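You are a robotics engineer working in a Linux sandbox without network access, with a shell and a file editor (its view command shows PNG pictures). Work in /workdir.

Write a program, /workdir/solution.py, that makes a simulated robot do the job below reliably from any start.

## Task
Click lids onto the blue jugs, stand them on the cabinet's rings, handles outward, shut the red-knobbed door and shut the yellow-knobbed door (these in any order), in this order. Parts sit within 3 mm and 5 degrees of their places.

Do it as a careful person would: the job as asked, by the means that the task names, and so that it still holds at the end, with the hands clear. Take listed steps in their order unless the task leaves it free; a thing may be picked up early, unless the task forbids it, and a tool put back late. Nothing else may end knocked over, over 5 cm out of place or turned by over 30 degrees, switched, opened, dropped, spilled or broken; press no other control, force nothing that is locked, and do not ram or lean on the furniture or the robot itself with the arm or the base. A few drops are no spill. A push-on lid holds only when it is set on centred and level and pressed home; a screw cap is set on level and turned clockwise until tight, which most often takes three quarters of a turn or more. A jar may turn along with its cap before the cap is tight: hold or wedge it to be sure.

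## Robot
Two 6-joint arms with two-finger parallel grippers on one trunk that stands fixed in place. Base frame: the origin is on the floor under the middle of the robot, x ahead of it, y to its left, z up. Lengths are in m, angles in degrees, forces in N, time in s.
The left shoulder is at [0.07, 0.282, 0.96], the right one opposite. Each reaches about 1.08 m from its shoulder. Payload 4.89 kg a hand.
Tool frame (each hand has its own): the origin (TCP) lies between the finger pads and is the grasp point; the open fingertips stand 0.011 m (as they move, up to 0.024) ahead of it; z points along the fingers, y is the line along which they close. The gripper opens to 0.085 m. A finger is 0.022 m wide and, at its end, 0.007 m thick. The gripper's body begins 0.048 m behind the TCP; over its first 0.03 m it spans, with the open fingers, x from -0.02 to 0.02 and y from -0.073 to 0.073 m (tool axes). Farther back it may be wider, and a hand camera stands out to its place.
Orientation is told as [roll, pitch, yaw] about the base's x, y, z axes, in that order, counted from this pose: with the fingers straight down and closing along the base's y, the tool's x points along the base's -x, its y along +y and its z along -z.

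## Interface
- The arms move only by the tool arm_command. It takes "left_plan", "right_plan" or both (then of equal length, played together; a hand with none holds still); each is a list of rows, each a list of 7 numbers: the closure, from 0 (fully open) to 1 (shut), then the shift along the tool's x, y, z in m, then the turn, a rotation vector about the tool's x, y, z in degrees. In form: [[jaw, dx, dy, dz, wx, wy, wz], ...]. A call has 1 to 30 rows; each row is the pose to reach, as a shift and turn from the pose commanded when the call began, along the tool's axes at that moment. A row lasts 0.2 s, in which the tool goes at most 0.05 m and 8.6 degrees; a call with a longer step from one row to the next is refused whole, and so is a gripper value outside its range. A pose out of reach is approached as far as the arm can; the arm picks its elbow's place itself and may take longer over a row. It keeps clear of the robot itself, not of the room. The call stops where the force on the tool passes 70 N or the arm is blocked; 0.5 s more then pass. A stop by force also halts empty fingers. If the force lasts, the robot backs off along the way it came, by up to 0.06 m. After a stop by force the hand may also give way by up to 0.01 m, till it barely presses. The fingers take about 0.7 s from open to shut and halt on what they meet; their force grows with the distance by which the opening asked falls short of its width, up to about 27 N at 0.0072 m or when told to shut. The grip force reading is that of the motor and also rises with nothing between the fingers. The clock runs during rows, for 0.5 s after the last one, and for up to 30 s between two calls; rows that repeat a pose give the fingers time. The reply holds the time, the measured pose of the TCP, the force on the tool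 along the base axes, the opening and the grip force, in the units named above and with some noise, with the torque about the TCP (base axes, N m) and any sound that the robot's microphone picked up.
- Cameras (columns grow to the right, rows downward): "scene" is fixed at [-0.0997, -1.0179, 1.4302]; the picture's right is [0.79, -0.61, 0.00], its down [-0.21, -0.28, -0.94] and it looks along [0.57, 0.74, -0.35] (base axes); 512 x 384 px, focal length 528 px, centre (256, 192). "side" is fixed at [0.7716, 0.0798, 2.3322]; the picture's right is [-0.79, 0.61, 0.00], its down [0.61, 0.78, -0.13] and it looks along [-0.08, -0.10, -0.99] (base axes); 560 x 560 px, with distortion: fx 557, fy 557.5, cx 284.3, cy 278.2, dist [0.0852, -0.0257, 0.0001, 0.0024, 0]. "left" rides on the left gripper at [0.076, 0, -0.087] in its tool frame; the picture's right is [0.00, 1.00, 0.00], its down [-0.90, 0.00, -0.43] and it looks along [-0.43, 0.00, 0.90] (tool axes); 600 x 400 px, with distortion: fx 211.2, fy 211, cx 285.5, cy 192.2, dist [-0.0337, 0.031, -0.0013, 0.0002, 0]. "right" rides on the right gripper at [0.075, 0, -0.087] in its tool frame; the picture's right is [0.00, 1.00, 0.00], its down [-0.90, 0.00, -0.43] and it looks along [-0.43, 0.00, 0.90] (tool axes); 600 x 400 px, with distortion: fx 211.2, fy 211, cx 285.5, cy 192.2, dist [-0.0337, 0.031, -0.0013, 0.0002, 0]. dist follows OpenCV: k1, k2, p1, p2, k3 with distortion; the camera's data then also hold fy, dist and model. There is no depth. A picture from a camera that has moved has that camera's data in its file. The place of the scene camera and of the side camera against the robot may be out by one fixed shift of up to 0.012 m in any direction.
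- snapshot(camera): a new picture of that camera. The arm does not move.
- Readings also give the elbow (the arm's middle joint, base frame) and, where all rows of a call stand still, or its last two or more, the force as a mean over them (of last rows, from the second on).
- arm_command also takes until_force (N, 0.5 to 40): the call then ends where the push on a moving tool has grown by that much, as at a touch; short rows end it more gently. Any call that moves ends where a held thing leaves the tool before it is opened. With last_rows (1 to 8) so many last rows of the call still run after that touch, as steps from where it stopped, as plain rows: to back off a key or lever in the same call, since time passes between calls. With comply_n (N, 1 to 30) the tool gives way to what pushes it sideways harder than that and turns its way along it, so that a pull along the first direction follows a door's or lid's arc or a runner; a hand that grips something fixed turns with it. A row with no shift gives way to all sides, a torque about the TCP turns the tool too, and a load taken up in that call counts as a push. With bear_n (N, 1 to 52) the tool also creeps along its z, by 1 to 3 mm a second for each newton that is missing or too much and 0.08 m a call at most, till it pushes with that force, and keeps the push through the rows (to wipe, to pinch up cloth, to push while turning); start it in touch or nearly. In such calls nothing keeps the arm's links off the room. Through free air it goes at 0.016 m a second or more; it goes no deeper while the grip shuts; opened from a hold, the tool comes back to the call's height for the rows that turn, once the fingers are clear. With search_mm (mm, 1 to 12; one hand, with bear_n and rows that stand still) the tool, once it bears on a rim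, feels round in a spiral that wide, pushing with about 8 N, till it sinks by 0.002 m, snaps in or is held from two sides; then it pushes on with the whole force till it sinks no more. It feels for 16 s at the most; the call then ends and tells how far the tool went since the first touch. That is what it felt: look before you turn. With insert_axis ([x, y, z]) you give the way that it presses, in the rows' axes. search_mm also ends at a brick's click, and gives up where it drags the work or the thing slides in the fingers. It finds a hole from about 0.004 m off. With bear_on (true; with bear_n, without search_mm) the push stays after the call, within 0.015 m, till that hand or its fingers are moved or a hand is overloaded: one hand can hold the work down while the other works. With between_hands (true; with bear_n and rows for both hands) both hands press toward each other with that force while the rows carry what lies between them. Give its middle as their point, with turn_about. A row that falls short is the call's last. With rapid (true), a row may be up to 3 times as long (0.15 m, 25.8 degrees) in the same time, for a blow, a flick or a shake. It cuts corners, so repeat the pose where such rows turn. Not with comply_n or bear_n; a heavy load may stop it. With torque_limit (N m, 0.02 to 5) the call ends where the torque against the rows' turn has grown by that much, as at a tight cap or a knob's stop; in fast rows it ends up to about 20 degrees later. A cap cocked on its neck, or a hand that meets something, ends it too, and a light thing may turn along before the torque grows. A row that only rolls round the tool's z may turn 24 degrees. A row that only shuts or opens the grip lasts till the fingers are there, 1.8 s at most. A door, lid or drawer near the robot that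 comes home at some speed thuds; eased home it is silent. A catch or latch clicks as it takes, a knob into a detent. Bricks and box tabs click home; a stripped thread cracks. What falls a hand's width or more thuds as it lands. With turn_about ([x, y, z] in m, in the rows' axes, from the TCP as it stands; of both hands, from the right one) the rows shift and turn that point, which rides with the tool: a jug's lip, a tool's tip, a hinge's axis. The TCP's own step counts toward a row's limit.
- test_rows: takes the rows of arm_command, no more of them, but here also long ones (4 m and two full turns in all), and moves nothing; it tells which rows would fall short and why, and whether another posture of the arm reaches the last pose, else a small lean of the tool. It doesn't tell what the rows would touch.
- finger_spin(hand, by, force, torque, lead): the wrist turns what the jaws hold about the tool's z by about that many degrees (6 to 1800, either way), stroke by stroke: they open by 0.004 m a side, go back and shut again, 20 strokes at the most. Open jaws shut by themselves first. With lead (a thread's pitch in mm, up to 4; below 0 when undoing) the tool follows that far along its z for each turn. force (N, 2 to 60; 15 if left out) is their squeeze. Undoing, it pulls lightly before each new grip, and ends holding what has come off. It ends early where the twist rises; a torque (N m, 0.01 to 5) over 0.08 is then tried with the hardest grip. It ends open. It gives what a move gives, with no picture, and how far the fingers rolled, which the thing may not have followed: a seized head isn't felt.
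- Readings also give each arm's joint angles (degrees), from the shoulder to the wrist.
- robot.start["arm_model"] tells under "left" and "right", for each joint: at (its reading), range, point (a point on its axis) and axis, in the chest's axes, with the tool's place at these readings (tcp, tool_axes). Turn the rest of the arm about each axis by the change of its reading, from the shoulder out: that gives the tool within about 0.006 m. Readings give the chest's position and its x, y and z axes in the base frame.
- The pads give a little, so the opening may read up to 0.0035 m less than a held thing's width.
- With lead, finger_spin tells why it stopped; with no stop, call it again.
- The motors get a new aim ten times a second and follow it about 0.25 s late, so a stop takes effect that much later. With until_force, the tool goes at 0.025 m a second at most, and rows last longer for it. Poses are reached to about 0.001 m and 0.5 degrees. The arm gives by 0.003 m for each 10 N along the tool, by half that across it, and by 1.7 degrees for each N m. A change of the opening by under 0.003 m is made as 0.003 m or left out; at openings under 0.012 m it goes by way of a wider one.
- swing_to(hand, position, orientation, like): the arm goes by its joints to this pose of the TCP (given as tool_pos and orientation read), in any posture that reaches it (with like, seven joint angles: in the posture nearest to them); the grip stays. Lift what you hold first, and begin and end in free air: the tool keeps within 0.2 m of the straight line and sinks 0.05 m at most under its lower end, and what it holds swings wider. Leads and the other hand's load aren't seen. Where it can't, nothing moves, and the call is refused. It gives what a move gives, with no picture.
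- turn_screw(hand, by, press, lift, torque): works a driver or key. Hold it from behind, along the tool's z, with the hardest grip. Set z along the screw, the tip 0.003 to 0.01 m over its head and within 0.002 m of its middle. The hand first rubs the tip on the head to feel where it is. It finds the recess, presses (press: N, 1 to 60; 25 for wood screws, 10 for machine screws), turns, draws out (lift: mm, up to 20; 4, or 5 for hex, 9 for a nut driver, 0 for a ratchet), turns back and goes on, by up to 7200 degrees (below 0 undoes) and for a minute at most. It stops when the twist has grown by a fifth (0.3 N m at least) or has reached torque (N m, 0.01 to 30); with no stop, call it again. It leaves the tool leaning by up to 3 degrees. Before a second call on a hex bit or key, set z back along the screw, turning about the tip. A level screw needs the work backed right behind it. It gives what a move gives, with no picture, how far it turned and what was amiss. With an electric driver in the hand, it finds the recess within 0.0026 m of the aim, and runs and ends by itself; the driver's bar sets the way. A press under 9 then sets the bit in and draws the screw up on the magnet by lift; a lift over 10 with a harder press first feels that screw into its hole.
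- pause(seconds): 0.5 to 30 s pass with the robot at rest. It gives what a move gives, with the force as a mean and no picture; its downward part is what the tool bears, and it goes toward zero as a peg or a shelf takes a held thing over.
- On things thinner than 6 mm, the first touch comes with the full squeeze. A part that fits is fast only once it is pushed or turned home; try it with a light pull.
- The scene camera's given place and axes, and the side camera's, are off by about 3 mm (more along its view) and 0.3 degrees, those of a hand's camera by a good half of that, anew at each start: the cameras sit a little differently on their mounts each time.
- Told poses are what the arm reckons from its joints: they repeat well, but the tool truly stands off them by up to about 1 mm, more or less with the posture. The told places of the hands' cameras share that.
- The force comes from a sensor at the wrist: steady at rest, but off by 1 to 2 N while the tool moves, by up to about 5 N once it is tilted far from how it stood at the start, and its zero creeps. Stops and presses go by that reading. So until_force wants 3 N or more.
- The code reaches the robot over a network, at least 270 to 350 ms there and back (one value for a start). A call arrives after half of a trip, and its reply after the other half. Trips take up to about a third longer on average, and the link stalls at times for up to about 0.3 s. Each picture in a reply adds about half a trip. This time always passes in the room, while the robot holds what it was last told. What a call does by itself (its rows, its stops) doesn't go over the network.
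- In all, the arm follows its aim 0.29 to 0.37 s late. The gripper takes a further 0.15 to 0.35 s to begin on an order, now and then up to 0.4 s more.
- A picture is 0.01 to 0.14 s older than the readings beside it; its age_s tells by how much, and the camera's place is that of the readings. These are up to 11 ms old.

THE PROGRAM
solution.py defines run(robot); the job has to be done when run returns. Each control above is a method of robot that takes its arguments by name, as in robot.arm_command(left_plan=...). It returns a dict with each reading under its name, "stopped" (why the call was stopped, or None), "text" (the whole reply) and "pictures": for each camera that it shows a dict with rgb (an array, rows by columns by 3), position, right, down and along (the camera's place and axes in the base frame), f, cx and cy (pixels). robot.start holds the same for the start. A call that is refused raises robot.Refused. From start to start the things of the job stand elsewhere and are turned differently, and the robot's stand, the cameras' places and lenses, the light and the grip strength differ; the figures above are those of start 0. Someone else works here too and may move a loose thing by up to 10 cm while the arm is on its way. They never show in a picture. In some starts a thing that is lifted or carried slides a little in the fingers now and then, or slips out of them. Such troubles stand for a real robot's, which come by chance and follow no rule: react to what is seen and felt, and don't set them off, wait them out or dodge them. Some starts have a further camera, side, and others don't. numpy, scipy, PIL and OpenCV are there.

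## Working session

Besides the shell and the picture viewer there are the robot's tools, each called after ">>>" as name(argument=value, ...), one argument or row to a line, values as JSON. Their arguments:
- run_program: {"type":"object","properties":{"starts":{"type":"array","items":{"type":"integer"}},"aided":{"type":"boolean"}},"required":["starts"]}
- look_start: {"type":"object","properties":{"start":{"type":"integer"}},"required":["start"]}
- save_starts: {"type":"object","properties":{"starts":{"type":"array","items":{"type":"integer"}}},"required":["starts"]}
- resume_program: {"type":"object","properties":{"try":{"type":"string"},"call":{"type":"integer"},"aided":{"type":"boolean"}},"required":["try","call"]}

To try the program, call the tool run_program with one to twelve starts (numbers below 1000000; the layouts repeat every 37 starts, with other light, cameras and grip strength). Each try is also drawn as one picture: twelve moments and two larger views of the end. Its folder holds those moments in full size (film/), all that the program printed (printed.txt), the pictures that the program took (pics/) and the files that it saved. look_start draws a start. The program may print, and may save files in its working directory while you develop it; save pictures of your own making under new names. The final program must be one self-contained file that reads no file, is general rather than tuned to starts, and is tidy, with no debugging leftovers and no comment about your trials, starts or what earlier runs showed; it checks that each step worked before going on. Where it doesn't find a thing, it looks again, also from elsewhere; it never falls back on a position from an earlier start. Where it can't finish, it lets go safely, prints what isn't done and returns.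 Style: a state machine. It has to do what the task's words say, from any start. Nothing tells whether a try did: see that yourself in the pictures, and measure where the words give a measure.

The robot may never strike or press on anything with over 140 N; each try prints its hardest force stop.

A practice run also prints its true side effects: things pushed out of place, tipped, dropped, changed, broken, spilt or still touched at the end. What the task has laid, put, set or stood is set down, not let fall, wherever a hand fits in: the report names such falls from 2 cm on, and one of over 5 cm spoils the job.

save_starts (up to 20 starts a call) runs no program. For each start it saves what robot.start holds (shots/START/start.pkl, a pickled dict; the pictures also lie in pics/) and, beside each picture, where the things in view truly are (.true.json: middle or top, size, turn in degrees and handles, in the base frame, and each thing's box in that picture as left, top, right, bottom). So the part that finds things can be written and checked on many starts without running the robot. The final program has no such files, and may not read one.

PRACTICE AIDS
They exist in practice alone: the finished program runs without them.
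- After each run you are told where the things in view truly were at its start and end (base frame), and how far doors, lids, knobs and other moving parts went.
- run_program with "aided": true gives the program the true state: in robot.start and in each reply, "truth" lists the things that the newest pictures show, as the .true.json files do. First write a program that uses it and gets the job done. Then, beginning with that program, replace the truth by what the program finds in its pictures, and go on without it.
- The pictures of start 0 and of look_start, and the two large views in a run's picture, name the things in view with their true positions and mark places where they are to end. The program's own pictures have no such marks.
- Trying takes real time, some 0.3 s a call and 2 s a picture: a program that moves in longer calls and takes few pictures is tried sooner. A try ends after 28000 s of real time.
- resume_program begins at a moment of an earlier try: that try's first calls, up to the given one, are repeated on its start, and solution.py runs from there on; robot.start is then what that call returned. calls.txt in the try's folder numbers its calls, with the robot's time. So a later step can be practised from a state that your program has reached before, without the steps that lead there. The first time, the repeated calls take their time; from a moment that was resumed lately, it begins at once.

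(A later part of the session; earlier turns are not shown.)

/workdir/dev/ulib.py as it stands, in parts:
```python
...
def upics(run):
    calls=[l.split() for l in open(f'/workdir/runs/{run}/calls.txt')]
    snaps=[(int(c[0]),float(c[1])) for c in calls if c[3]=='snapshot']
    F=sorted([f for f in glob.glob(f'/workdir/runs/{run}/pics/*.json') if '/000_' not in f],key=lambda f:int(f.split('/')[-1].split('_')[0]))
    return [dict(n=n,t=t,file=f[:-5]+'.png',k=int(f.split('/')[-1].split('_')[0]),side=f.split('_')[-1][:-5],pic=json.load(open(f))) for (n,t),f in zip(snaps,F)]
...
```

>>> run_program(
  starts=[312,313,314,315,316,317,318,319,320,321],
)

```text
start 312: the program ran to its end; ended at 829 s after 359 calls; force stops 0; side effects: none; picture: runs/029_start312/film.png
truly, at the start (base frame, m): small blue jug middle [0.836, 0.354, 0.796], turned -13.0 degrees; small blue jug middle [0.742, 0.479, 0.744], turned -171.0 degrees; small blue jug middle [0.799, -0.378, 0.796], turned -107.0 degrees; blue lid middle [0.909, 0.197, 0.745], turned 118.0 degrees; blue lid middle [0.672, -0.065, 0.745], turned -80.0 degrees; blue lid middle [0.672, -0.19, 0.745], turned -40.0 degrees; red-knobbed door middle [0.703, 0.159, 0.851], turned to 112.0 degrees (shut 0.0, open 120.0); yellow-knobbed door middle [0.703, -0.289, 0.851], turned to 112.0 degrees (shut 0.0, open 120.0); jug cabinet middle [0.866, -0.065, 0.849], turned -90.0 degrees
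truly, at the end (base frame, m): small blue jug middle [0.865, 0.047, 0.806], turned -91.0 degrees; small blue jug middle [0.865, -0.066, 0.806], turned -91.0 degrees; small blue jug middle [0.865, -0.177, 0.806], turned -91.0 degrees; blue lid middle [0.882, 0.047, 0.883], turned 99.0 degrees; blue lid middle [0.883, -0.178, 0.883], turned -73.0 degrees; blue lid middle [0.882, -0.066, 0.883], turned -21.0 degrees; red-knobbed door middle [0.781, 0.025, 0.851], turned to 0.0 degrees (shut 0.0, open 120.0); yellow-knobbed door middle [0.781, -0.156, 0.851], turned to -0.0 degrees (shut 0.0, open 120.0)
truly, parts that move: red-knobbed door turns from 0 (shut) to 120 (open) degrees: 112 at the start, 0 to 112 on the way, 0 at the end; yellow-knobbed door turns from 0 (shut) to 120 (open) degrees: 112 at the start, 0 to 112 on the way, -0 at the end; left glass door turns from 0 (shut) to 95 (open) degrees: 0 at the start, 0 to 0 on the way, 0 at the end; kitchen scale tare button slides from 0 (shut) to 2 (open) mm: -0 at the start, -0 to -0 on the way, -0 at the end

start 313: the program ran to its end; ended at 830 s after 330 calls; force stops 0; side effects: none; picture: runs/029_start313/film.png
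truly, at the start (base frame, m): small blue jug middle [0.558, 0.32, 0.796], turned 151.0 degrees; small blue jug middle [0.412, 0.193, 0.796], turned 86.0 degrees; small blue jug middle [0.965, -0.375, 0.796], turned -169.0 degrees; blue lid middle [0.645, 0.217, 0.745], turned 48.0 degrees; blue lid middle [0.698, -0.101, 0.745], turned -35.0 degrees; blue lid middle [0.767, -0.211, 0.745], turned 68.0 degrees; red-knobbed door middle [0.562, 0.08, 0.851], turned to 112.0 degrees (shut 0.0, open 120.0); yellow-knobbed door middle [0.879, -0.237, 0.851], turned to 112.0 degrees (shut 0.0, open 120.0)
truly, at the end (base frame, m): small blue jug middle [0.502, 0.396, 0.784], turned 135.0 degrees; small blue jug middle [0.362, 0.233, 0.784], turned 76.0 degrees; small blue jug middle [0.96, -0.352, 0.796], turned 166.0 degrees; blue lid middle [0.49, 0.384, 0.861], turned 19.0 degrees; blue lid middle [0.956, -0.369, 0.873], turned -75.0 degrees; blue lid middle [0.823, -0.207, 0.745], turned 78.0 degrees; red-knobbed door middle [0.562, 0.08, 0.851], turned to 112.0 degrees (shut 0.0, open 120.0); yellow-knobbed door middle [0.879, -0.237, 0.851], turned to 112.5 degrees (shut 0.0, open 120.0)
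truly, parts that move: red-knobbed door turns from 0 (shut) to 120 (open) degrees: 112 at the start, 112 to 112 on the way, 112 at the end; yellow-knobbed door turns from 0 (shut) to 120 (open) degrees: 112 at the start, 112 to 112.5 on the way, 112.5 at the end; teal gift box right outer wall turns from 90 (shut) to 0 (open) degrees: 0 at the start, 0 to 0 on the way, 0 at the end; teal gift box front wall turns from 90 (shut) to 0 (open) degrees: 0 at the start, 0 to 0 on the way, 0 at the end; teal gift box right wall top turns from 90 (shut) to 0 (open) degrees: 0 at the start, 0 to 0 on the way, 0 at the end; teal gift box right inner wall turns from 90 (shut) to 0 (open) degrees: 0 at the start, 0 to 0 on the way, 0 at the end; teal gift box right back ear turns from 90 (shut) to 0 (open) degrees: 0 at the start, 0 to 0 on the way, 0 at the end; teal gift box left outer wall turns from 90 (shut) to 0 (open) degrees: 0 at the start, 0 to 0 on the way, 0 at the end
take: a lid is not where it was
carry: the lid has slipped out of the fingers
choose: no move is left that would help
choose: no move is left that would help
choose: no move is left that would help
Not done: 1 of 3 jugs without a lid.
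Not done: 3 of 3 jugs not on a ring.
Not done: the red-knobbed door is not shut.
Not done: the yellow-knobbed door is not shut.

start 314: the program ran to its end; ended at 751 s after 326 calls; force stops 0; side effects: none; picture: runs/029_start314/film.png
truly, at the start (base frame, m): small blue jug middle [0.533, 0.3, 0.796], turned -65.0 degrees; small blue jug middle [0.347, 0.136, 0.796], turned -98.0 degrees; small blue jug middle [0.922, -0.263, 0.796], turned 110.0 degrees; blue lid middle [0.539, -0.013, 0.745], turned -75.0 degrees; blue lid middle [0.627, -0.101, 0.745], turned -35.0 degrees; blue lid middle [0.7, -0.211, 0.745], turned 35.0 degrees; red-knobbed door middle [0.491, 0.079, 0.851], turned to 112.0 degrees (shut 0.0, open 120.0); yellow-knobbed door middle [0.808, -0.237, 0.851], turned to 112.0 degrees (shut 0.0, open 120.0); jug cabinet middle [0.765, 0.036, 0.849], turned -45.0 degrees
truly, at the end (base frame, m): small blue jug middle [0.684, 0.115, 0.806], turned -46.0 degrees; small blue jug middle [0.842, -0.044, 0.806], turned -47.0 degrees; small blue jug middle [0.764, 0.035, 0.806], turned -47.0 degrees; blue lid middle [0.856, -0.032, 0.883], turned -19.0 degrees; blue lid middle [0.697, 0.127, 0.883], turned -11.0 degrees; blue lid middle [0.777, 0.047, 0.883], turned -147.0 degrees; red-knobbed door middle [0.64, 0.04, 0.851], turned to 0.0 degrees (shut 0.0, open 120.0); yellow-knobbed door middle [0.768, -0.088, 0.851], turned to -0.0 degrees (shut 0.0, open 120.0)
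truly, parts that move: red-knobbed door turns from 0 (shut) to 120 (open) degrees: 112 at the start, 0 to 112 on the way, 0 at the end; yellow-knobbed door turns from 0 (shut) to 120 (open) degrees: 112 at the start, 0 to 112 on the way, -0 at the end; left glass door turns from 0 (shut) to 95 (open) degrees: 0 at the start, 0 to 0 on the way, 0 at the end; teal gift box right front ear turns from 90 (shut) to 0 (open) degrees: 0 at the start, 0 to 0 on the way, 0 at the end; teal gift box right outer wall turns from 90 (shut) to 0 (open) degrees: 0 at the start, 0 to 0 on the way, 0 at the end; teal gift box right wall top turns from 90 (shut) to 0 (open) degrees: 0 at the start, 0 to 0 on the way, 0 at the end; teal gift box right inner wall turns from 90 (shut) to 0 (open) degrees: 0 at the start, 0 to 0 on the way, 0 at the end; teal gift box front wall turns from 90 (shut) to 0 (open) degrees: 0 at the start, 0 to 0 on the way, 0 at the end

start 315: the program ran to its end; ended at 791 s after 332 calls; force stops 0; side effects: none; picture: runs/029_start315/film.png
truly, at the start (base frame, m): small blue jug middle [0.587, 0.345, 0.796], turned -143.0 degrees; small blue jug middle [0.423, 0.234, 0.796], turned 85.0 degrees; small blue jug middle [0.98, -0.277, 0.796], turned 179.0 degrees; blue lid middle [0.61, 0.058, 0.745], turned -75.0 degrees; blue lid middle [0.698, -0.03, 0.745], turned -35.0 degrees; blue lid middle [0.786, -0.119, 0.745], turned 5.0 degrees; red-knobbed door middle [0.562, 0.15, 0.851], turned to 112.0 degrees (shut 0.0, open 120.0); yellow-knobbed door middle [0.879, -0.166, 0.851], turned to 112.0 degrees (shut 0.0, open 120.0)
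truly, at the end (base frame, m): small blue jug middle [0.834, 0.106, 0.806], turned -46.0 degrees; small blue jug middle [0.754, 0.186, 0.806], turned -46.0 degrees; small blue jug middle [0.913, 0.027, 0.806], turned -45.0 degrees; blue lid middle [0.767, 0.198, 0.883], turned 159.0 degrees; blue lid middle [0.846, 0.118, 0.883], turned 67.0 degrees; blue lid middle [0.926, 0.04, 0.883], turned -135.0 degrees; red-knobbed door middle [0.711, 0.111, 0.851], turned to 0.0 degrees (shut 0.0, open 120.0); yellow-knobbed door middle [0.839, -0.017, 0.851], turned to -0.0 degrees (shut 0.0, open 120.0)
truly, parts that move: red-knobbed door turns from 0 (shut) to 120 (open) degrees: 112 at the start, 0 to 112 on the way, 0 at the end; yellow-knobbed door turns from 0 (shut) to 120 (open) degrees: 112 at the start, 0 to 112 on the way, -0 at the end; teal gift box left front ear turns from 90 (shut) to 0 (open) degrees: 0 at the start, 0 to 0 on the way, 0 at the end; teal gift box left outer wall turns from 90 (shut) to 0 (open) degrees: 0 at the start, 0 to 0 on the way, 0 at the end; teal gift box left inner wall turns from 90 (shut) to 0 (open) degrees: 0 at the start, 0 to 0 on the way, 0 at the end; teal gift box front wall turns from 90 (shut) to 0 (open) degrees: 0 at the start, 0 to 0 on the way, 0 at the end; teal gift box right front ear turns from 90 (shut) to 0 (open) degrees: 0 at the start, 0 to 0 on the way, 0 at the end; kitchen scale tare button slides from 0 (shut) to 2 (open) mm: -0 at the start, -0 to -0 on the way, -0 at the end

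start 316: the program ran to its end; ended at 788 s after 361 calls; force stops 0; side effects: none; picture: runs/029_start316/film.png
truly, at the start (base frame, m): small blue jug middle [0.551, 0.425, 0.796], turned -175.0 degrees; small blue jug middle [0.483, 0.283, 0.796], turned 33.0 degrees; small blue jug middle [1.028, -0.224, 0.796], turned -117.0 degrees; blue lid middle [0.61, 0.058, 0.745], turned -75.0 degrees; blue lid middle [0.722, -0.012, 0.745], turned -57.0 degrees; blue lid middle [0.752, -0.151, 0.745], turned 40.0 degrees; red-knobbed door middle [0.562, 0.15, 0.851], turned to 112.0 degrees (shut 0.0, open 120.0); yellow-knobbed door middle [0.879, -0.167, 0.851], turned to 112.0 degrees (shut 0.0, open 120.0)
truly, at the end (base frame, m): small blue jug middle [0.834, 0.106, 0.806], turned -47.0 degrees; small blue jug middle [0.755, 0.186, 0.806], turned -47.0 degrees; small blue jug middle [0.913, 0.027, 0.806], turned -47.0 degrees; blue lid middle [0.768, 0.198, 0.883], turned -149.0 degrees; blue lid middle [0.847, 0.118, 0.883], turned 69.0 degrees; blue lid middle [0.926, 0.039, 0.883], turned 179.0 degrees; red-knobbed door middle [0.711, 0.111, 0.851], turned to 0.0 degrees (shut 0.0, open 120.0); yellow-knobbed door middle [0.839, -0.018, 0.851], turned to -0.0 degrees (shut 0.0, open 120.0)
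truly, parts that move: red-knobbed door turns from 0 (shut) to 120 (open) degrees: 112 at the start, 0 to 112 on the way, 0 at the end; yellow-knobbed door turns from 0 (shut) to 120 (open) degrees: 112 at the start, 0 to 112 on the way, -0 at the end; left glass door turns from 0 (shut) to 95 (open) degrees: 0 at the start, 0 to 0 on the way, 0 at the end; teal gift box left front ear turns from 90 (shut) to 0 (open) degrees: 0 at the start, 0 to 0 on the way, 0 at the end; teal gift box left outer wall turns from 90 (shut) to 0 (open) degrees: 0 at the start, 0 to 0 on the way, 0 at the end; teal gift box left wall top turns from 90 (shut) to 0 (open) degrees: 0 at the start, 0 to 0 on the way, 0 at the end; teal gift box left inner wall turns from 90 (shut) to 0 (open) degrees: 0 at the start, 0 to 0 on the way, 0 at the end; teal gift box front wall turns from 90 (shut) to 0 (open) degrees: 0 at the start, 0 to 0 on the way, 0 at the end

start 317: the program ran to its end; ended at 1732 s after 635 calls; force stops 0; side effects: none; picture: runs/029_start317/film.png
truly, at the start (base frame, m): small blue jug middle [0.663, 0.282, 0.796], turned -164.0 degrees; small blue jug middle [0.533, 0.178, 0.796], turned -65.0 degrees; small blue jug middle [0.964, -0.324, 0.796], turned -126.0 degrees; blue lid middle [0.61, -0.013, 0.745], turned -75.0 degrees; blue lid middle [0.698, -0.101, 0.745], turned -35.0 degrees; blue lid middle [0.786, -0.19, 0.745], turned 5.0 degrees; red-knobbed door middle [0.562, 0.079, 0.851], turned to 112.0 degrees (shut 0.0, open 120.0); yellow-knobbed door middle [0.879, -0.237, 0.851], turned to 112.0 degrees (shut 0.0, open 120.0); jug cabinet middle [0.835, 0.036, 0.849], turned -45.0 degrees; plastic cup middle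 [0.834, 0.382, 0.76], turned -55.0 degrees
truly, at the end (base frame, m): small blue jug middle [0.834, 0.034, 0.806], turned -46.0 degrees; small blue jug middle [0.754, 0.115, 0.806], turned -46.0 degrees; small blue jug middle [0.913, -0.043, 0.806], turned -46.0 degrees; blue lid middle [0.767, 0.127, 0.883], turned -51.0 degrees; blue lid middle [0.847, 0.047, 0.883], turned 68.0 degrees; blue lid middle [0.926, -0.031, 0.883], turned -170.0 degrees; red-knobbed door middle [0.711, 0.04, 0.851], turned to -0.0 degrees (shut 0.0, open 120.0); yellow-knobbed door middle [0.879, -0.237, 0.851], turned to 112.0 degrees (shut 0.0, open 120.0)
truly, parts that move: red-knobbed door turns from 0 (shut) to 120 (open) degrees: 112 at the start, 0 to 112 on the way, -0 at the end; yellow-knobbed door turns from 0 (shut) to 120 (open) degrees: 112 at the start, 112 to 112 on the way, 112 at the end; teal gift box left front ear turns from 90 (shut) to 0 (open) degrees: 0 at the start, 0 to 0 on the way, 0 at the end; teal gift box left outer wall turns from 90 (shut) to 0 (open) degrees: 0 at the start, 0 to 0 on the way, 0 at the end; teal gift box left wall top turns from 90 (shut) to 0 (open) degrees: 0 at the start, 0 to 0 on the way, 0 at the end; teal gift box left inner wall turns from 90 (shut) to 0 (open) degrees: 0 at the start, 0 to 0 on the way, 0 at the end; teal gift box front wall turns from 90 (shut) to 0 (open) degrees: 0 at the start, 0 to 0 on the way, 0 at the end; teal gift box right front ear turns from 90 (shut) to 0 (open) degrees: 0 at the start, 0 to 0 on the way, 0 at the end
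shut_door: the yellow-knobbed door is out of reach
survey: a jug nearby has left its place
survey: a jug nearby has left its place
survey: a jug nearby has left its place
survey: a jug nearby has left its place
survey: a jug nearby has left its place
survey: a jug nearby has left its place
survey: a jug nearby has left its place
survey: a jug nearby has left its place
survey: a jug nearby has left its place
survey: a jug nearby has left its place
survey: a jug nearby has left its place
survey: a jug nearby has left its place
survey: a jug nearby has left its place
survey: a jug nearby has left its place
survey: a jug nearby has left its place
Not done: 1 of 3 jugs without a lid.
Not done: 2 of 3 jugs not on a ring.
Not done: the yellow-knobbed door is not shut.

start 318: the program ran to its end; ended at 842 s after 356 calls; force stops 0; side effects: none; picture: runs/029_start318/film.png
truly, at the start (base frame, m): small blue jug middle [0.552, 0.29, 0.796], turned 95.0 degrees; small blue jug middle [0.389, 0.192, 0.796], turned -137.0 degrees; small blue jug middle [1.061, -0.279, 0.796], turned -94.0 degrees; blue lid middle [0.61, -0.013, 0.745], turned -75.0 degrees; blue lid middle [0.698, -0.101, 0.745], turned -35.0 degrees; blue lid middle [0.786, -0.189, 0.745], turned 5.0 degrees; red-knobbed door middle [0.562, 0.08, 0.851], turned to 112.0 degrees (shut 0.0, open 120.0); yellow-knobbed door middle [0.879, -0.237, 0.851], turned to 112.0 degrees (shut 0.0, open 120.0)
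truly, at the end (base frame, m): small blue jug middle [0.834, 0.034, 0.806], turned -45.0 degrees; small blue jug middle [0.754, 0.115, 0.806], turned -46.0 degrees; small blue jug middle [0.914, -0.043, 0.806], turned -45.0 degrees; blue lid middle [0.767, 0.127, 0.883], turned 21.0 degrees; blue lid middle [0.926, -0.031, 0.883], turned 0.0 degrees; blue lid middle [0.847, 0.047, 0.883], turned -131.0 degrees; red-knobbed door middle [0.711, 0.04, 0.851], turned to 0.0 degrees (shut 0.0, open 120.0); yellow-knobbed door middle [0.839, -0.088, 0.851], turned to -0.0 degrees (shut 0.0, open 120.0)
truly, parts that move: red-knobbed door turns from 0 (shut) to 120 (open) degrees: 112 at the start, 0 to 112 on the way, 0 at the end; yellow-knobbed door turns from 0 (shut) to 120 (open) degrees: 112 at the start, 0 to 112 on the way, -0 at the end; teal gift box left front ear turns from 90 (shut) to 0 (open) degrees: 0 at the start, 0 to 0 on the way, 0 at the end; teal gift box left outer wall turns from 90 (shut) to 0 (open) degrees: 0 at the start, 0 to 0 on the way, 0 at the end; teal gift box left wall top turns from 90 (shut) to 0 (open) degrees: 0 at the start, 0 to 0 on the way, 0 at the end; teal gift box left inner wall turns from 90 (shut) to 0 (open) degrees: 0 at the start, 0 to 0 on the way, 0 at the end; teal gift box front wall turns from 90 (shut) to 0 (open) degrees: 0 at the start, 0 to 0 on the way, 0 at the end; teal gift box right front ear turns from 90 (shut) to 0 (open) degrees: 0 at the start, 0 to 0 on the way, 0 at the end
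approach: a lid is not where it was

start 319: the program ran to its end; ended at 911 s after 368 calls; force stops 0; side effects: none; picture: runs/029_start319/film.png
truly, at the start (base frame, m): small blue jug middle [0.813, 0.477, 0.744], turned -170.0 degrees; small blue jug middle [0.684, 0.364, 0.796], turned 175.0 degrees; small blue jug middle [0.704, -0.412, 0.796], turned 86.0 degrees; blue lid middle [0.672, 0.06, 0.745], turned -120.0 degrees; blue lid middle [0.672, -0.065, 0.745], turned -80.0 degrees; blue lid middle [0.672, -0.19, 0.745], turned -40.0 degrees; red-knobbed door middle [0.703, 0.159, 0.851], turned to 112.0 degrees (shut 0.0, open 120.0); yellow-knobbed door middle [0.703, -0.289, 0.851], turned to 112.0 degrees (shut 0.0, open 120.0)
truly, at the end (base frame, m): small blue jug middle [0.864, 0.047, 0.806], turned -92.0 degrees; small blue jug middle [0.866, -0.177, 0.806], turned -89.0 degrees; small blue jug middle [0.864, -0.065, 0.806], turned -90.0 degrees; blue lid middle [0.884, -0.177, 0.883], turned -38.0 degrees; blue lid middle [0.882, -0.065, 0.883], turned 95.0 degrees; blue lid middle [0.882, 0.047, 0.883], turned -1.0 degrees; red-knobbed door middle [0.781, 0.026, 0.851], turned to 0.0 degrees (shut 0.0, open 120.0); yellow-knobbed door middle [0.781, -0.156, 0.851], turned to -0.0 degrees (shut 0.0, open 120.0)
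truly, parts that move: red-knobbed door turns from 0 (shut) to 120 (open) degrees: 112 at the start, 0 to 112 on the way, 0 at the end; yellow-knobbed door turns from 0 (shut) to 120 (open) degrees: 112 at the start, 0 to 112 on the way, -0 at the end; left glass door turns from 0 (shut) to 95 (open) degrees: 0 at the start, 0 to 0 on the way, 0 at the end; teal gift box front wall turns from 90 (shut) to 0 (open) degrees: 0 at the start, 0 to 0 on the way, 0 at the end; teal gift box right front ear turns from 90 (shut) to 0 (open) degrees: 0 at the start, 0 to 0 on the way, 0 at the end; teal gift box left front ear turns from 90 (shut) to 0 (open) degrees: 0 at the start, 0 to 0 on the way, 0 at the end; teal gift box right outer wall turns from 90 (shut) to 0 (open) degrees: 0 at the start, 0 to 0 on the way, 0 at the end; teal gift box left outer wall turns from 90 (shut) to 0 (open) degrees: 0 at the start, 0 to 0 on the way, 0 at the end

start 320: the program ran to its end; ended at 921 s after 390 calls; force stops 0; side effects: none; picture: runs/029_start320/film.png
truly, at the start (base frame, m): small blue jug middle [0.564, 0.461, 0.796], turned 49.0 degrees; small blue jug middle [0.436, 0.3, 0.796], turned 70.0 degrees; small blue jug middle [1.02, -0.185, 0.796], turned -15.0 degrees; blue lid middle [0.643, 0.167, 0.745], turned -128.0 degrees; blue lid middle [0.698, 0.04, 0.745], turned -35.0 degrees; blue lid middle [0.769, -0.059, 0.745], turned 122.0 degrees; red-knobbed door middle [0.562, 0.221, 0.851], turned to 112.0 degrees (shut 0.0, open 120.0); yellow-knobbed door middle [0.879, -0.096, 0.851], turned to 112.0 degrees (shut 0.0, open 120.0); plastic cup middle [0.834, 0.523, 0.76], turned -55.0 degrees; jug cabinet middle [0.835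, 0.178, 0.849], turned -45.0 degrees
truly, at the end (base frame, m): small blue jug middle [0.834, 0.176, 0.806], turned -45.0 degrees; small blue jug middle [0.754, 0.256, 0.806], turned -46.0 degrees; small blue jug middle [0.913, 0.099, 0.806], turned -46.0 degrees; blue lid middle [0.846, 0.189, 0.883], turned 140.0 degrees; blue lid middle [0.767, 0.268, 0.883], turned -146.0 degrees; blue lid middle [0.926, 0.111, 0.883], turned 79.0 degrees; red-knobbed door middle [0.711, 0.182, 0.851], turned to 0.0 degrees (shut 0.0, open 120.0); yellow-knobbed door middle [0.839, 0.053, 0.851], turned to -0.0 degrees (shut 0.0, open 120.0)
truly, parts that move: red-knobbed door turns from 0 (shut) to 120 (open) degrees: 112 at the start, 0 to 112 on the way, 0 at the end; yellow-knobbed door turns from 0 (shut) to 120 (open) degrees: 112 at the start, -0 to 112 on the way, -0 at the end; teal gift box front wall turns from 90 (shut) to 0 (open) degrees: 0 at the start, 0 to 0 on the way, 0 at the end; teal gift box left front ear turns from 90 (shut) to 0 (open) degrees: 0 at the start, 0 to 0 on the way, 0 at the end; teal gift box right front ear turns from 90 (shut) to 0 (open) degrees: 0 at the start, 0 to 0 on the way, 0 at the end; teal gift box back wall turns from 90 (shut) to 0 (open) degrees: 0 at the start, 0 to 0 on the way, 0 at the end; teal gift box right outer wall turns from 90 (shut) to 0 (open) degrees: 0 at the start, 0 to 0 on the way, 0 at the end; teal gift box right wall top turns from 90 (shut) to 0 (open) degrees: 0 at the start, 0 to 0 on the way, 0 at the end
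seat_lid: the lid has shifted in the fingers and needs a new grip

start 321: the program ran to its end; ended at 897 s after 386 calls; force stops 0; side effects: none; picture: runs/029_start321/film.png
truly, at the start (base frame, m): small blue jug middle [0.561, 0.394, 0.796], turned 62.0 degrees; small blue jug middle [0.402, 0.27, 0.796], turned -107.0 degrees; small blue jug middle [0.986, -0.312, 0.796], turned 54.0 degrees; blue lid middle [0.586, 0.032, 0.745], turned 144.0 degrees; blue lid middle [0.698, -0.03, 0.745], turned -35.0 degrees; blue lid middle [0.786, -0.119, 0.745], turned 5.0 degrees; red-knobbed door middle [0.562, 0.15, 0.851], turned to 112.0 degrees (shut 0.0, open 120.0); yellow-knobbed door middle [0.879, -0.166, 0.851], turned to 112.0 degrees (shut 0.0, open 120.0)
truly, at the end (base frame, m): small blue jug middle [0.835, 0.106, 0.806], turned -44.0 degrees; small blue jug middle [0.914, 0.027, 0.806], turned -44.0 degrees; small blue jug middle [0.756, 0.186, 0.806], turned -45.0 degrees; blue lid middle [0.926, 0.04, 0.883], turned -147.0 degrees; blue lid middle [0.768, 0.198, 0.883], turned -149.0 degrees; blue lid middle [0.847, 0.119, 0.883], turned -69.0 degrees; red-knobbed door middle [0.711, 0.112, 0.851], turned to 0.0 degrees (shut 0.0, open 120.0); yellow-knobbed door middle [0.839, -0.017, 0.851], turned to -0.0 degrees (shut 0.0, open 120.0)
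truly, parts that move: red-knobbed door turns from 0 (shut) to 120 (open) degrees: 112 at the start, 0 to 112 on the way, 0 at the end; yellow-knobbed door turns from 0 (shut) to 120 (open) degrees: 112 at the start, 0 to 112 on the way, -0 at the end; left glass door turns from 0 (shut) to 95 (open) degrees: 0 at the start, 0 to 0 on the way, 0 at the end; teal gift box left front ear turns from 90 (shut) to 0 (open) degrees: 0 at the start, 0 to 0 on the way, 0 at the end; teal gift box left outer wall turns from 90 (shut) to 0 (open) degrees: 0 at the start, 0 to 0 on the way, 0 at the end; teal gift box left wall top turns from 90 (shut) to 0 (open) degrees: 0 at the start, 0 to 0 on the way, 0 at the end; teal gift box left inner wall turns from 90 (shut) to 0 (open) degrees: 0 at the start, 0 to 0 on the way, 0 at the end; teal gift box front wall turns from 90 (shut) to 0 (open) degrees: 0 at the start, 0 to 0 on the way, 0 at the end
carry: the lid has shifted in the fingers and needs a new grip
```

```bash
cd /workdir/dev; cat ulib.py upic.py; ls ../runs/029_start313 ../runs/029_start313/pics | head -30; tail -5 ../runs/029_start313/calls.txt | cut -c1-250
```

```text
from vlib import *
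import glob,json
np.set_printoptions(precision=1, suppress=True, linewidth=200)
class UH:
    def __init__(s,side): s.side=side; s.mount=np.eye(4)
MOUNT=np.eye(4); MOUNT[:3]=np.transpose([[0,1,0],[-0.9026,0,-0.4305],[-0.4305,0,0.9026],[0.0755,0,-0.087]])
def upics(run):
    calls=[l.split() for l in open(f'/workdir/runs/{run}/calls.txt')]
    snaps=[(int(c[0]),float(c[1])) for c in calls if c[3]=='snapshot']
    F=sorted([f for f in glob.glob(f'/workdir/runs/{run}/pics/*.json') if '/000_' not in f],key=lambda f:int(f.split('/')[-1].split('_')[0]))
    return [dict(n=n,t=t,file=f[:-5]+'.png',k=int(f.split('/')[-1].split('_')[0]),side=f.split('_')[-1][:-5],pic=json.load(open(f))) for (n,t),f in zip(snaps,F)]
def uview(d,hands,width=0.0):
    h=hands[d['side']]; h.pose=camera_pose(d['pic'])@inverse(MOUNT); h.width=width
    p=dict(d['pic']); p['rgb']=cv2.imread(d['file'])[...,::-1].copy(); v=View(p,h); v.rgb=p['rgb']; v.d=d; return v
from ulib import *
D={d['k']:d for d in upics(sys.argv[1])}; ims=[]
for k in map(int,sys.argv[2].split(',')):
    im=bright(cv2.imread(D[k]['file'])[...,::-1].copy()).copy(); cv2.putText(im,'%d %.0fs #%d'%(k,D[k]['t'],D[k]['n']),(5,18),0,0.6,(255,255,0),1); ims.append(im)
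    print(k,np.round(D[k]['pic']['position'],3)*1000,np.array(D[k]['pic']['along'])*100)
montage(ims,3 if len(ims)>4 else 2)
../runs/029_start313:
calls.txt
film
film.png
pics
printed.txt
solution.py

../runs/029_start313/pics:
000_left.json
000_left.png
000_right.json
000_right.png
000_scene.json
000_scene.png
000_side.json
000_side.png
005_left.json
005_left.png
010_right.json
010_right.png
015_left.json
015_left.png
017_left.json
017_left.png
020_left.json
020_left.png
023_left.json
023_left.png
025_left.json
326 802.3 s snapshot
327 806.7 s arm_command
328 807.0 s snapshot
329 828.4 s arm_command
330 829.9 s arm_command
```

View /workdir/runs/029_start313/film.png

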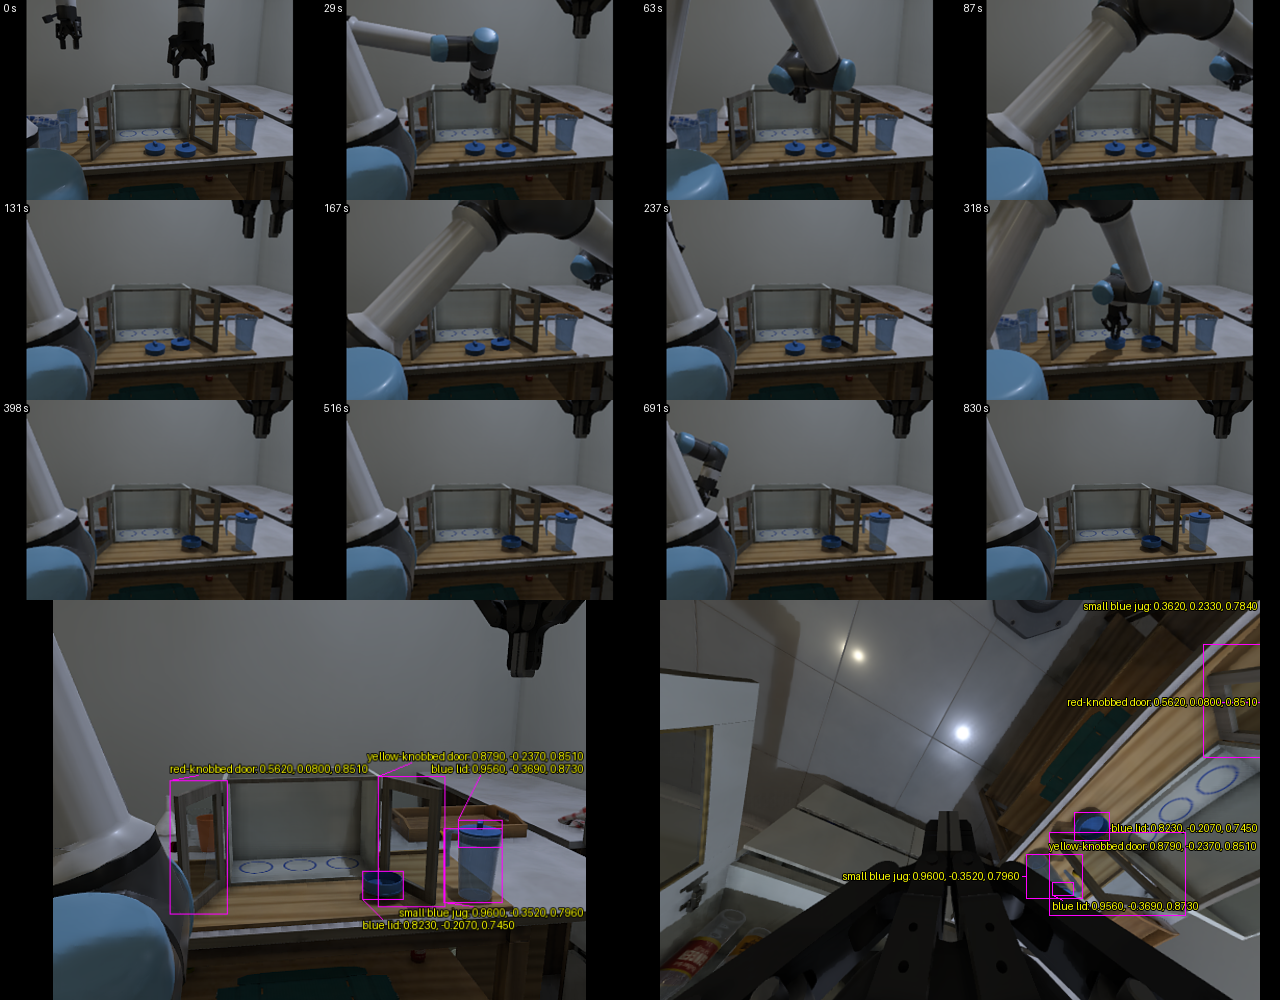

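View /workdir/runs/029_start317/film.png

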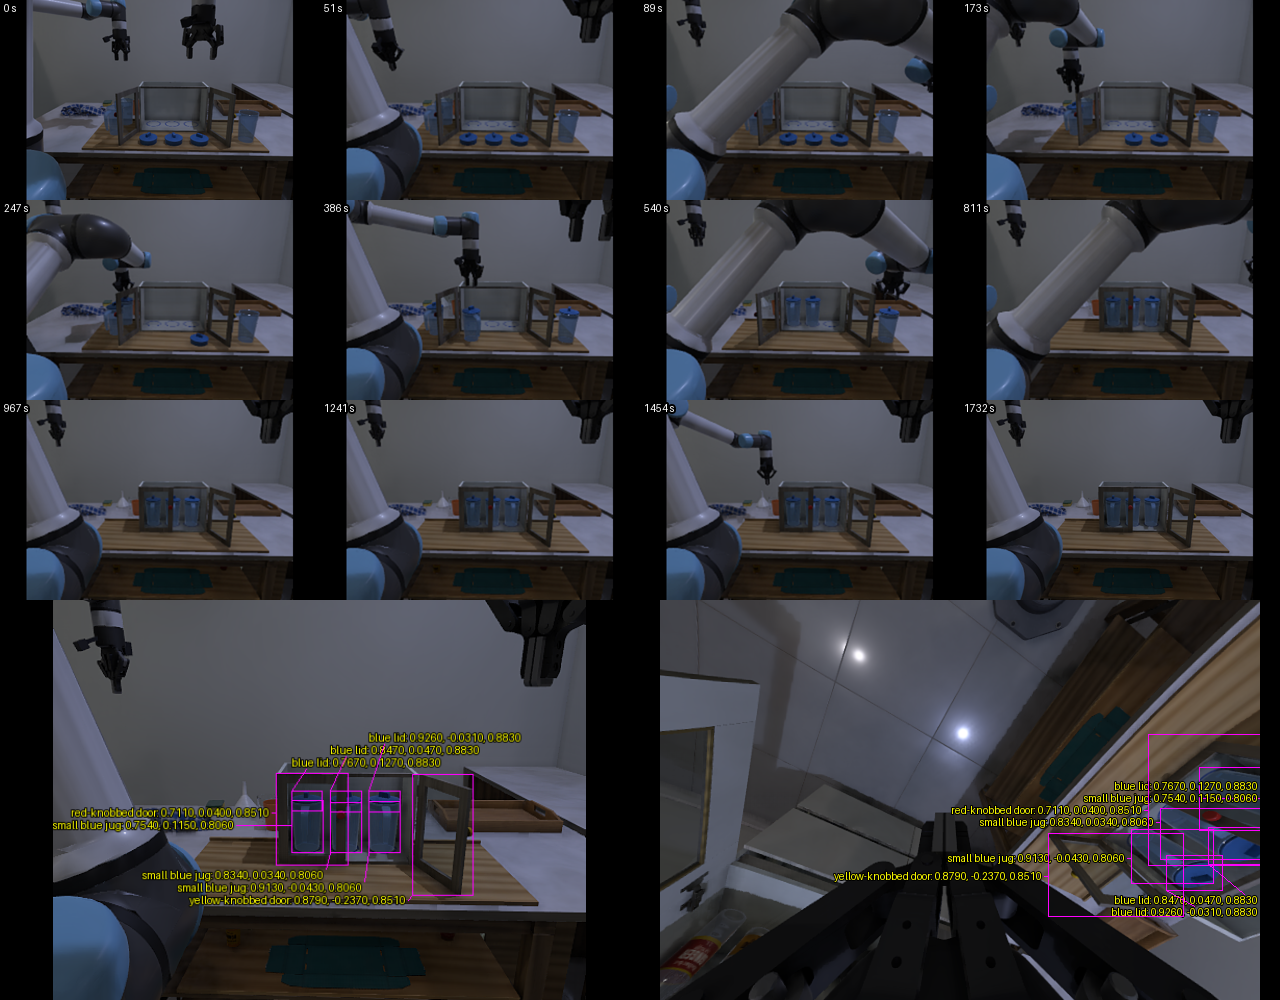

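```bash
cd /workdir/dev; cat vlib.py rlib.py lib.py offplan.py | head -150; python - <<'E'
from ulib import *
for d in upics('029_start317'):
    if 740<d['t']<1000: print(d['k'],d['n'],d['t'],d['side'],np.round(d['pic']['position'],3)*1000,np.array(d['pic']['along'])*100)
E
awk '$2>760 && $2<900' ../runs/029_start317/calls.txt | cut -c1-100 | tr '\n' ';'
```

```text
from lib import *
from view import *
import time
class FH:
    def __init__(s,side): s.side=side; s.mount=np.eye(4)
def views_of(run):
    D=pickle.load(open(f'/workdir/runs/{run}/dump.pkl','rb')); H={k:FH(k) for k in('left','right')}; V=[]
    for d in D:
        h=H[d['side']]; h.pose=d['tool']; h.width=d['width']; v=View(d['pic'],h); v.rgb=d['pic']['rgb']; v.tag=d['tag']; v.truth=d.get('truth'); v.d=d; V.append(v)
    return V,H
def start_of(run): return int(run.split('start')[1])
R8=['008_start%d'%n for n in (0,3,8,16,21,28,32,35)]
def bluepic(v): return cv2.cvtColor(np.clip(128+v.blue*400,0,255).astype(np.uint8),cv2.COLOR_GRAY2RGB)
def crop(im,c,r,sc):
    M=np.float32([[sc,0,r*sc-c[0]*sc],[0,sc,r*sc-c[1]*sc]]); return cv2.warpAffine(im,M,(2*r*sc,2*r*sc),flags=cv2.INTER_CUBIC),M
def dots(im,px,M=None,col=(255,0,0),r=1):
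    if M is not None: px=px@M[:,:2].T+M[:,2]
    for p in px: cv2.circle(im,tuple(int(round(x*8)) for x in p),r*8,col,-1,cv2.LINE_AA,3)
np.set_printoptions(precision=2,suppress=True,linewidth=200)
def calibrated(run):
    V,H=views_of(run); s,T=load(start_of(run)); S=truth_scene(T); S2=Scene(S.cabinet.copy(),dict(S.doors))
    calibrate([v for v in V if v.tag in('calib','first','survey')],S2,list(H.values()))
    return V,H,S,S2
def overlay(v,shape,pose,screens=(),r=None,sc=4,f=None,size=450):
    p,n,l=shape.outline(v,pose); seen=v.sees(apply(pose,p),screens); px=v.project(apply(pose,p))
    c=(px.min(0)+px.max(0))/2; r=int(np.ptp(px,axis=0).max()/2+8)
    im,M=crop((f or (lambda v:bright(v.rgb)))(v),c,r,6); k=size/im.shape[0]; im=cv2.resize(im,(size,size),interpolation=cv2.INTER_AREA); M=M*k
    dots(im,px[seen],M); dots(im,px[~seen],M,(255,255,0)); return im
def compare(things,S):
    out=[]; T=S.jugs+S.lids; used=set()
    for t in things:
        m=min(T,key=lambda u:np.linalg.norm(u.middle-t.middle)+(type(u)!=type(t))); d=np.linalg.norm(m.middle-t.middle)*1000
        if d<30: used.add(m)
        out.append('%s%s %.2f d%.1f%s'%('FALSE ' if d>=30 else '','L' if isinstance(t,Lid) else ('J' if t.upright else 'lyJ')+'+'*t.lidded,getattr(t,'support',0),d,'' if isinstance(t,Lid) else ' a%.0f'%gap(m.pose,t.pose)[1]))
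    return ' | '.join(out)+''.join(' MISSING %s%s'%(type(m).__name__,S.local(m.middle)) for m in T if m not in used)
from vlib import *
import glob
class RH:
    def __init__(s,side): s.side=side
def load_run(run):
    D=pickle.load(open(f'/workdir/runs/{run}/dump.pkl','rb'))
    F=sorted([f for f in glob.glob(f'/workdir/runs/{run}/pics/*.png') if '/000_' not in f],key=lambda f:int(f.split('/')[-1].split('_')[0]))
    if len(F)!=len(D): print('pics',len(F),'records',len(D))
    for d,f in zip(D,F): d['file']=f; assert d['side'] in f
    return {d['n']:d for d in D}
def rgb_of(run,d):
    return cv2.imread(d['file'])[...,::-1].copy()
def view_of(run,d,mount=None):
    h=RH(d['side']); h.pose=d['tool']; h.width=d['width']; h.mount=d['mount'] if mount is None else mount
    p=dict(d['pic']); p['rgb']=rgb_of(run,d); v=View(p,h); v.rgb=p['rgb']; v.truth=d['truth']; v.d=d; v.n=d['n']; return v
def scene_of(d):
    S=Scene(d['cabinet'],dict(d['doors'])); thing=None
    for t in d['things']:
        o=Lid(t['pose']) if t['kind']=='Lid' else Jug(t['pose'],t['tab'],t['clicked'])
        (S.lids if t['kind']=='Lid' else S.jugs).append(o)
        if t['id']==d['thing']: thing=o
    return S,thing
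import glob
exec(''.join(open(f).read() for f in sorted(glob.glob('/workdir/dev/p[0-9]_*.py')))+open('/workdir/dev/truth.py').read())
from common import *
from lib import *
import sys,time
class H:
    def __init__(s,side,st):
        s.side=side; s.kinematics=Kinematics(st['arm_model'][side],shift(*st['chest position'])); sg=1 if side=='left' else -1
        s.park=s.pose=hand_pose(s.kinematics.base+[0.36,0.14*sg,0.24],sg*15)
def desc(S,m):
    if m is None: return 'NONE'
    t=m.target; l=S.local(t[:3,3]); tool=m.thing.pose@m.grasp.tool
    if m.onto is not None: return '%s-LID%.0f'%(m.hand.side[0],180-tilt_of(tool))
    if S.inside(t[:3,3]): return '%s-RING%.0f'%(m.hand.side[0],180-tilt_of(tool))
    return '%s-%s%s%.0f>%.0f(%.2f,%.2f%s)'%(m.hand.side[0],'L'*isinstance(m.thing,Lid),m.grasp.kind,180-tilt_of(tool),180-tilt_of(t@m.grasp.tool),l[0],l[1],'' if tilt_of(t)<30 else ',lie')
def setup(n):
    s,T=load(n); S=truth_scene(T); hands=[H('left',s),H('right',s)]
    return S,Planner(S,hands,trunk_solids(shift(*s['chest position']),[h.kinematics for h in hands]))
def simulate(S,P):
    out=[]
    for it in range(16):
        if all(j.placed for j in S.jugs): return out,True
        m=P.next_move() or (out.append('CLEAR') or P.clearing_move()); out.append(desc(S,m))
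        if m is None: break
        if m.door: out.append('DOOR %s %.0f'%m.door)
        if (S.doors.update({m.door[0]:m.door[1]}) if m.door else 0) or P.overhang(m)>0.01: out[-1]+='!EDGE'
        if m.door: S.doors[m.door[0]]=112.0
        if m.onto is not None:
            S.lids.remove(m.thing); m.onto.tab=heading_of((inverse(m.onto.pose)@m.target)[:3,0]); m.onto.clicked=True
        else:
            m.thing.left.append(m.thing.pose)
            if isinstance(m.thing,Jug): m.thing.placed=bool(S.inside(m.target[:3,3]))
            m.thing.pose=m.target
    return out,False
if __name__=='__main__':
  for n in map(int,sys.argv[1:]):
    S,P=setup(n); t=time.time(); out,ok=simulate(S,P)
    print(n,'OK' if ok else 'FAIL',len(out),'%.0fs'%(time.time()-t),*out,flush=True)
368 321 741.3 right [ 825. -399. 1102.] [ 58.5  58.3 -56.3]
370 323 744.5 right [ 861. -576. 1102.] [ 58.6  58.3 -56.3]
372 325 747.9 right [ 883. -514. 1024.] [ 90.4  24.3 -35.1]
376 328 774.9 left [ 656.  285. 1055.] [ 32.9  32.7 -88.6]
379 331 786.0 left [ 503. -182. 1162.] [ 46.9  46.9 -74.9]
381 333 790.2 left [ 461.   86. 1163.] [ 46.9  47.  -74.8]
383 335 793.5 left [ 284.  122. 1162.] [ 47.3  46.8 -74.7]
385 337 796.7 left [ 276.  253. 1162.] [ 33.9  57.3 -74.6]
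388 340 804.6 right [ 617. -296. 1162.] [ 47.1  46.9 -74.7]
390 342 808.2 right [ 826. -399. 1102.] [ 58.6  58.5 -56.1]
393 344 811.5 right [ 861. -575. 1102.] [ 58.6  58.5 -56.1]
395 346 814.8 right [ 884. -514. 1023.] [ 90.4  24.7 -34.9]
398 349 838.1 left [ 543.  543. 1044.] [ 12.8  44.6 -88.6]
401 352 848.4 left [ 503. -182. 1162.] [ 47.1  46.8 -74.8]
403 354 852.4 left [ 460.   87. 1162.] [ 47.1  46.8 -74.8]
406 356 855.6 left [ 284.  122. 1162.] [ 47.1  46.8 -74.8]
408 358 858.7 left [ 276.  253. 1162.] [ 34.   57.3 -74.6]
411 361 866.6 right [ 618. -297. 1162.] [ 47.   47.3 -74.5]
413 363 870.4 right [ 825. -399. 1102.] [ 58.8  58.1 -56.2]
415 365 873.8 right [ 860. -576. 1102.] [ 58.8  58.1 -56.3]
417 367 877.1 right [ 882. -513. 1023.] [ 90.7  23.9 -34.7]
421 370 904.4 left [ 649.  291. 1055.] [ 33.4  32.6 -88.5]
424 373 915.2 left [ 502. -182. 1163.] [ 47.   46.7 -74.9]
426 375 919.3 left [ 460.   86. 1163.] [ 47.   46.7 -74.9]
428 377 922.6 left [ 284.  122. 1162.] [ 47.1  46.7 -74.9]
430 379 925.7 left [ 276.  253. 1163.] [ 34.   57.4 -74.5]
433 382 933.6 right [ 617. -296. 1162.] [ 47.3  46.8 -74.6]
435 384 937.2 right [ 825. -399. 1102.] [ 58.6  58.2 -56.3]
437 386 940.5 right [ 861. -575. 1102.] [ 58.6  58.3 -56.3]
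439 388 943.8 right [ 883. -514. 1023.] [ 90.5  24.6 -34.6]
443 391 972.1 left [ 668.  273. 1054.] [ 32.8  32.6 -88.6]
446 394 983.2 left [ 503. -182. 1162.] [ 47.   47.1 -74.7]
448 396 987.2 left [ 461.   86. 1163.] [ 47.   47.1 -74.7]
450 398 990.5 left [ 284.  122. 1162.] [ 47.   47.1 -74.7]
452 400 993.5 left [ 277.  252. 1162.] [ 33.6  57.7 -74.4]
326 770.3 s arm_command;327 774.5 s arm_command;328 774.9 s snapshot;329 779.5 s arm_command;330 785.6 s arm_command;331 786.0 s snapshot;332 789.6 s arm_command;333 790.2 s snapshot;334 793.2 s arm_command;335 793.5 s snapshot;336 796.4 s arm_command;337 796.7 s snapshot;338 800.0 s arm_command;339 804.2 s arm_command;340 804.6 s snapshot;341 807.8 s arm_command;342 808.2 s snapshot;343 811.1 s arm_command;344 811.5 s snapshot;345 814.4 s arm_command;346 814.8 s snapshot;347 834.1 s arm_command;348 837.7 s arm_command;349 838.1 s snapshot;350 842.0 s arm_command;351 848.0 s arm_command;352 848.4 s snapshot;353 851.9 s arm_command;354 852.4 s snapshot;355 855.3 s arm_command;356 855.6 s snapshot;357 858.3 s arm_command;358 858.7 s snapshot;359 862.0 s arm_command;360 866.3 s arm_command;361 866.6 s snapshot;362 869.9 s arm_command;363 870.4 s snapshot;364 873.4 s arm_command;365 873.8 s snapshot;366 876.6 s arm_command;367 877.1 s snapshot;368 899.8 s arm_command;
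```

```bash
cd /workdir/dev; python - <<'E'
from ulib import *
for d in upics('029_start317'):
    if 560<d['t']<745: print(d['k'],d['n'],d['t'],d['side'],np.round(d['pic']['position'],3)*1000,np.array(d['pic']['along'])*100)
E
awk '$2>640 && $2<745' ../runs/029_start317/calls.txt | cut -c1-100 | tr '\n' ';'
```

```text
291 249 564.5 right [ 714. -236.  983.] [ 60.2  53.1 -59.6]
298 255 576.2 right [ 693. -253. 1004.] [ 60.3  53.  -59.6]
301 258 582.6 right [ 739. -142. 1059.] [ 44.2 -11.7 -88.9]
304 261 588.7 right [568. -98. 853.] [ 96.8 -25.1   0.7]
307 264 594.5 right [ 621. -112.  827.] [ 96.8 -25.1   0.7]
310 267 598.9 right [ 621. -112.  857.] [ 96.8 -25.1   0.6]
313 269 603.5 right [ 681. -280.  857.] [70.2 71.2  0.3]
317 273 614.4 right [ 798. -162.  856.] [70.1 71.3  0.1]
323 279 625.1 right [ 797. -162.  836.] [70.5 70.9  1.6]
327 283 631.0 right [ 795. -162.  836.] [70.5 70.9  1.5]
329 285 634.1 right [ 756. -201.  861.] [70.5 70.9  1.5]
336 291 651.4 left [ 833.   35. 1161.] [  0.4  23.1 -97.3]
341 296 667.1 right [ 834.   36. 1160.] [ -0.2 -23.3 -97.3]
350 304 701.1 right [ 660. -117. 1111.] [ 47.   47.  -74.7]
356 309 717.8 left [ 503. -181. 1163.] [ 47.2  46.4 -75. ]
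358 311 721.7 left [ 461.   87. 1162.] [ 47.3  46.4 -74.9]
360 313 725.0 left [ 284.  123. 1162.] [ 47.3  46.3 -75. ]
362 315 728.1 left [ 277.  253. 1162.] [ 33.4  57.2 -74.9]
366 319 737.6 right [ 617. -296. 1162.] [ 47.2  47.  -74.6]
368 321 741.3 right [ 825. -399. 1102.] [ 58.5  58.3 -56.3]
370 323 744.5 right [ 861. -576. 1102.] [ 58.6  58.3 -56.3]
287 642.3 s arm_command;288 643.9 s arm_command;289 649.5 s arm_command;290 651.0 s arm_command;291 651.4 s snapshot;292 653.4 s arm_command;293 659.1 s arm_command;294 665.1 s arm_command;295 666.7 s arm_command;296 667.1 s snapshot;297 674.9 s arm_command;298 678.5 s arm_command;299 692.7 s arm_command;300 694.6 s arm_command;301 696.4 s arm_command;302 698.6 s arm_command;303 700.7 s arm_command;304 701.1 s snapshot;305 707.9 s arm_command;306 709.5 s arm_command;307 715.8 s arm_command;308 717.4 s arm_command;309 717.8 s snapshot;310 721.3 s arm_command;311 721.7 s snapshot;312 724.6 s arm_command;313 725.0 s snapshot;314 727.7 s arm_command;315 728.1 s snapshot;316 731.4 s arm_command;317 733.1 s arm_command;318 737.3 s arm_command;319 737.6 s snapshot;320 740.9 s arm_command;321 741.3 s snapshot;322 744.1 s arm_command;323 744.5 s snapshot;
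```

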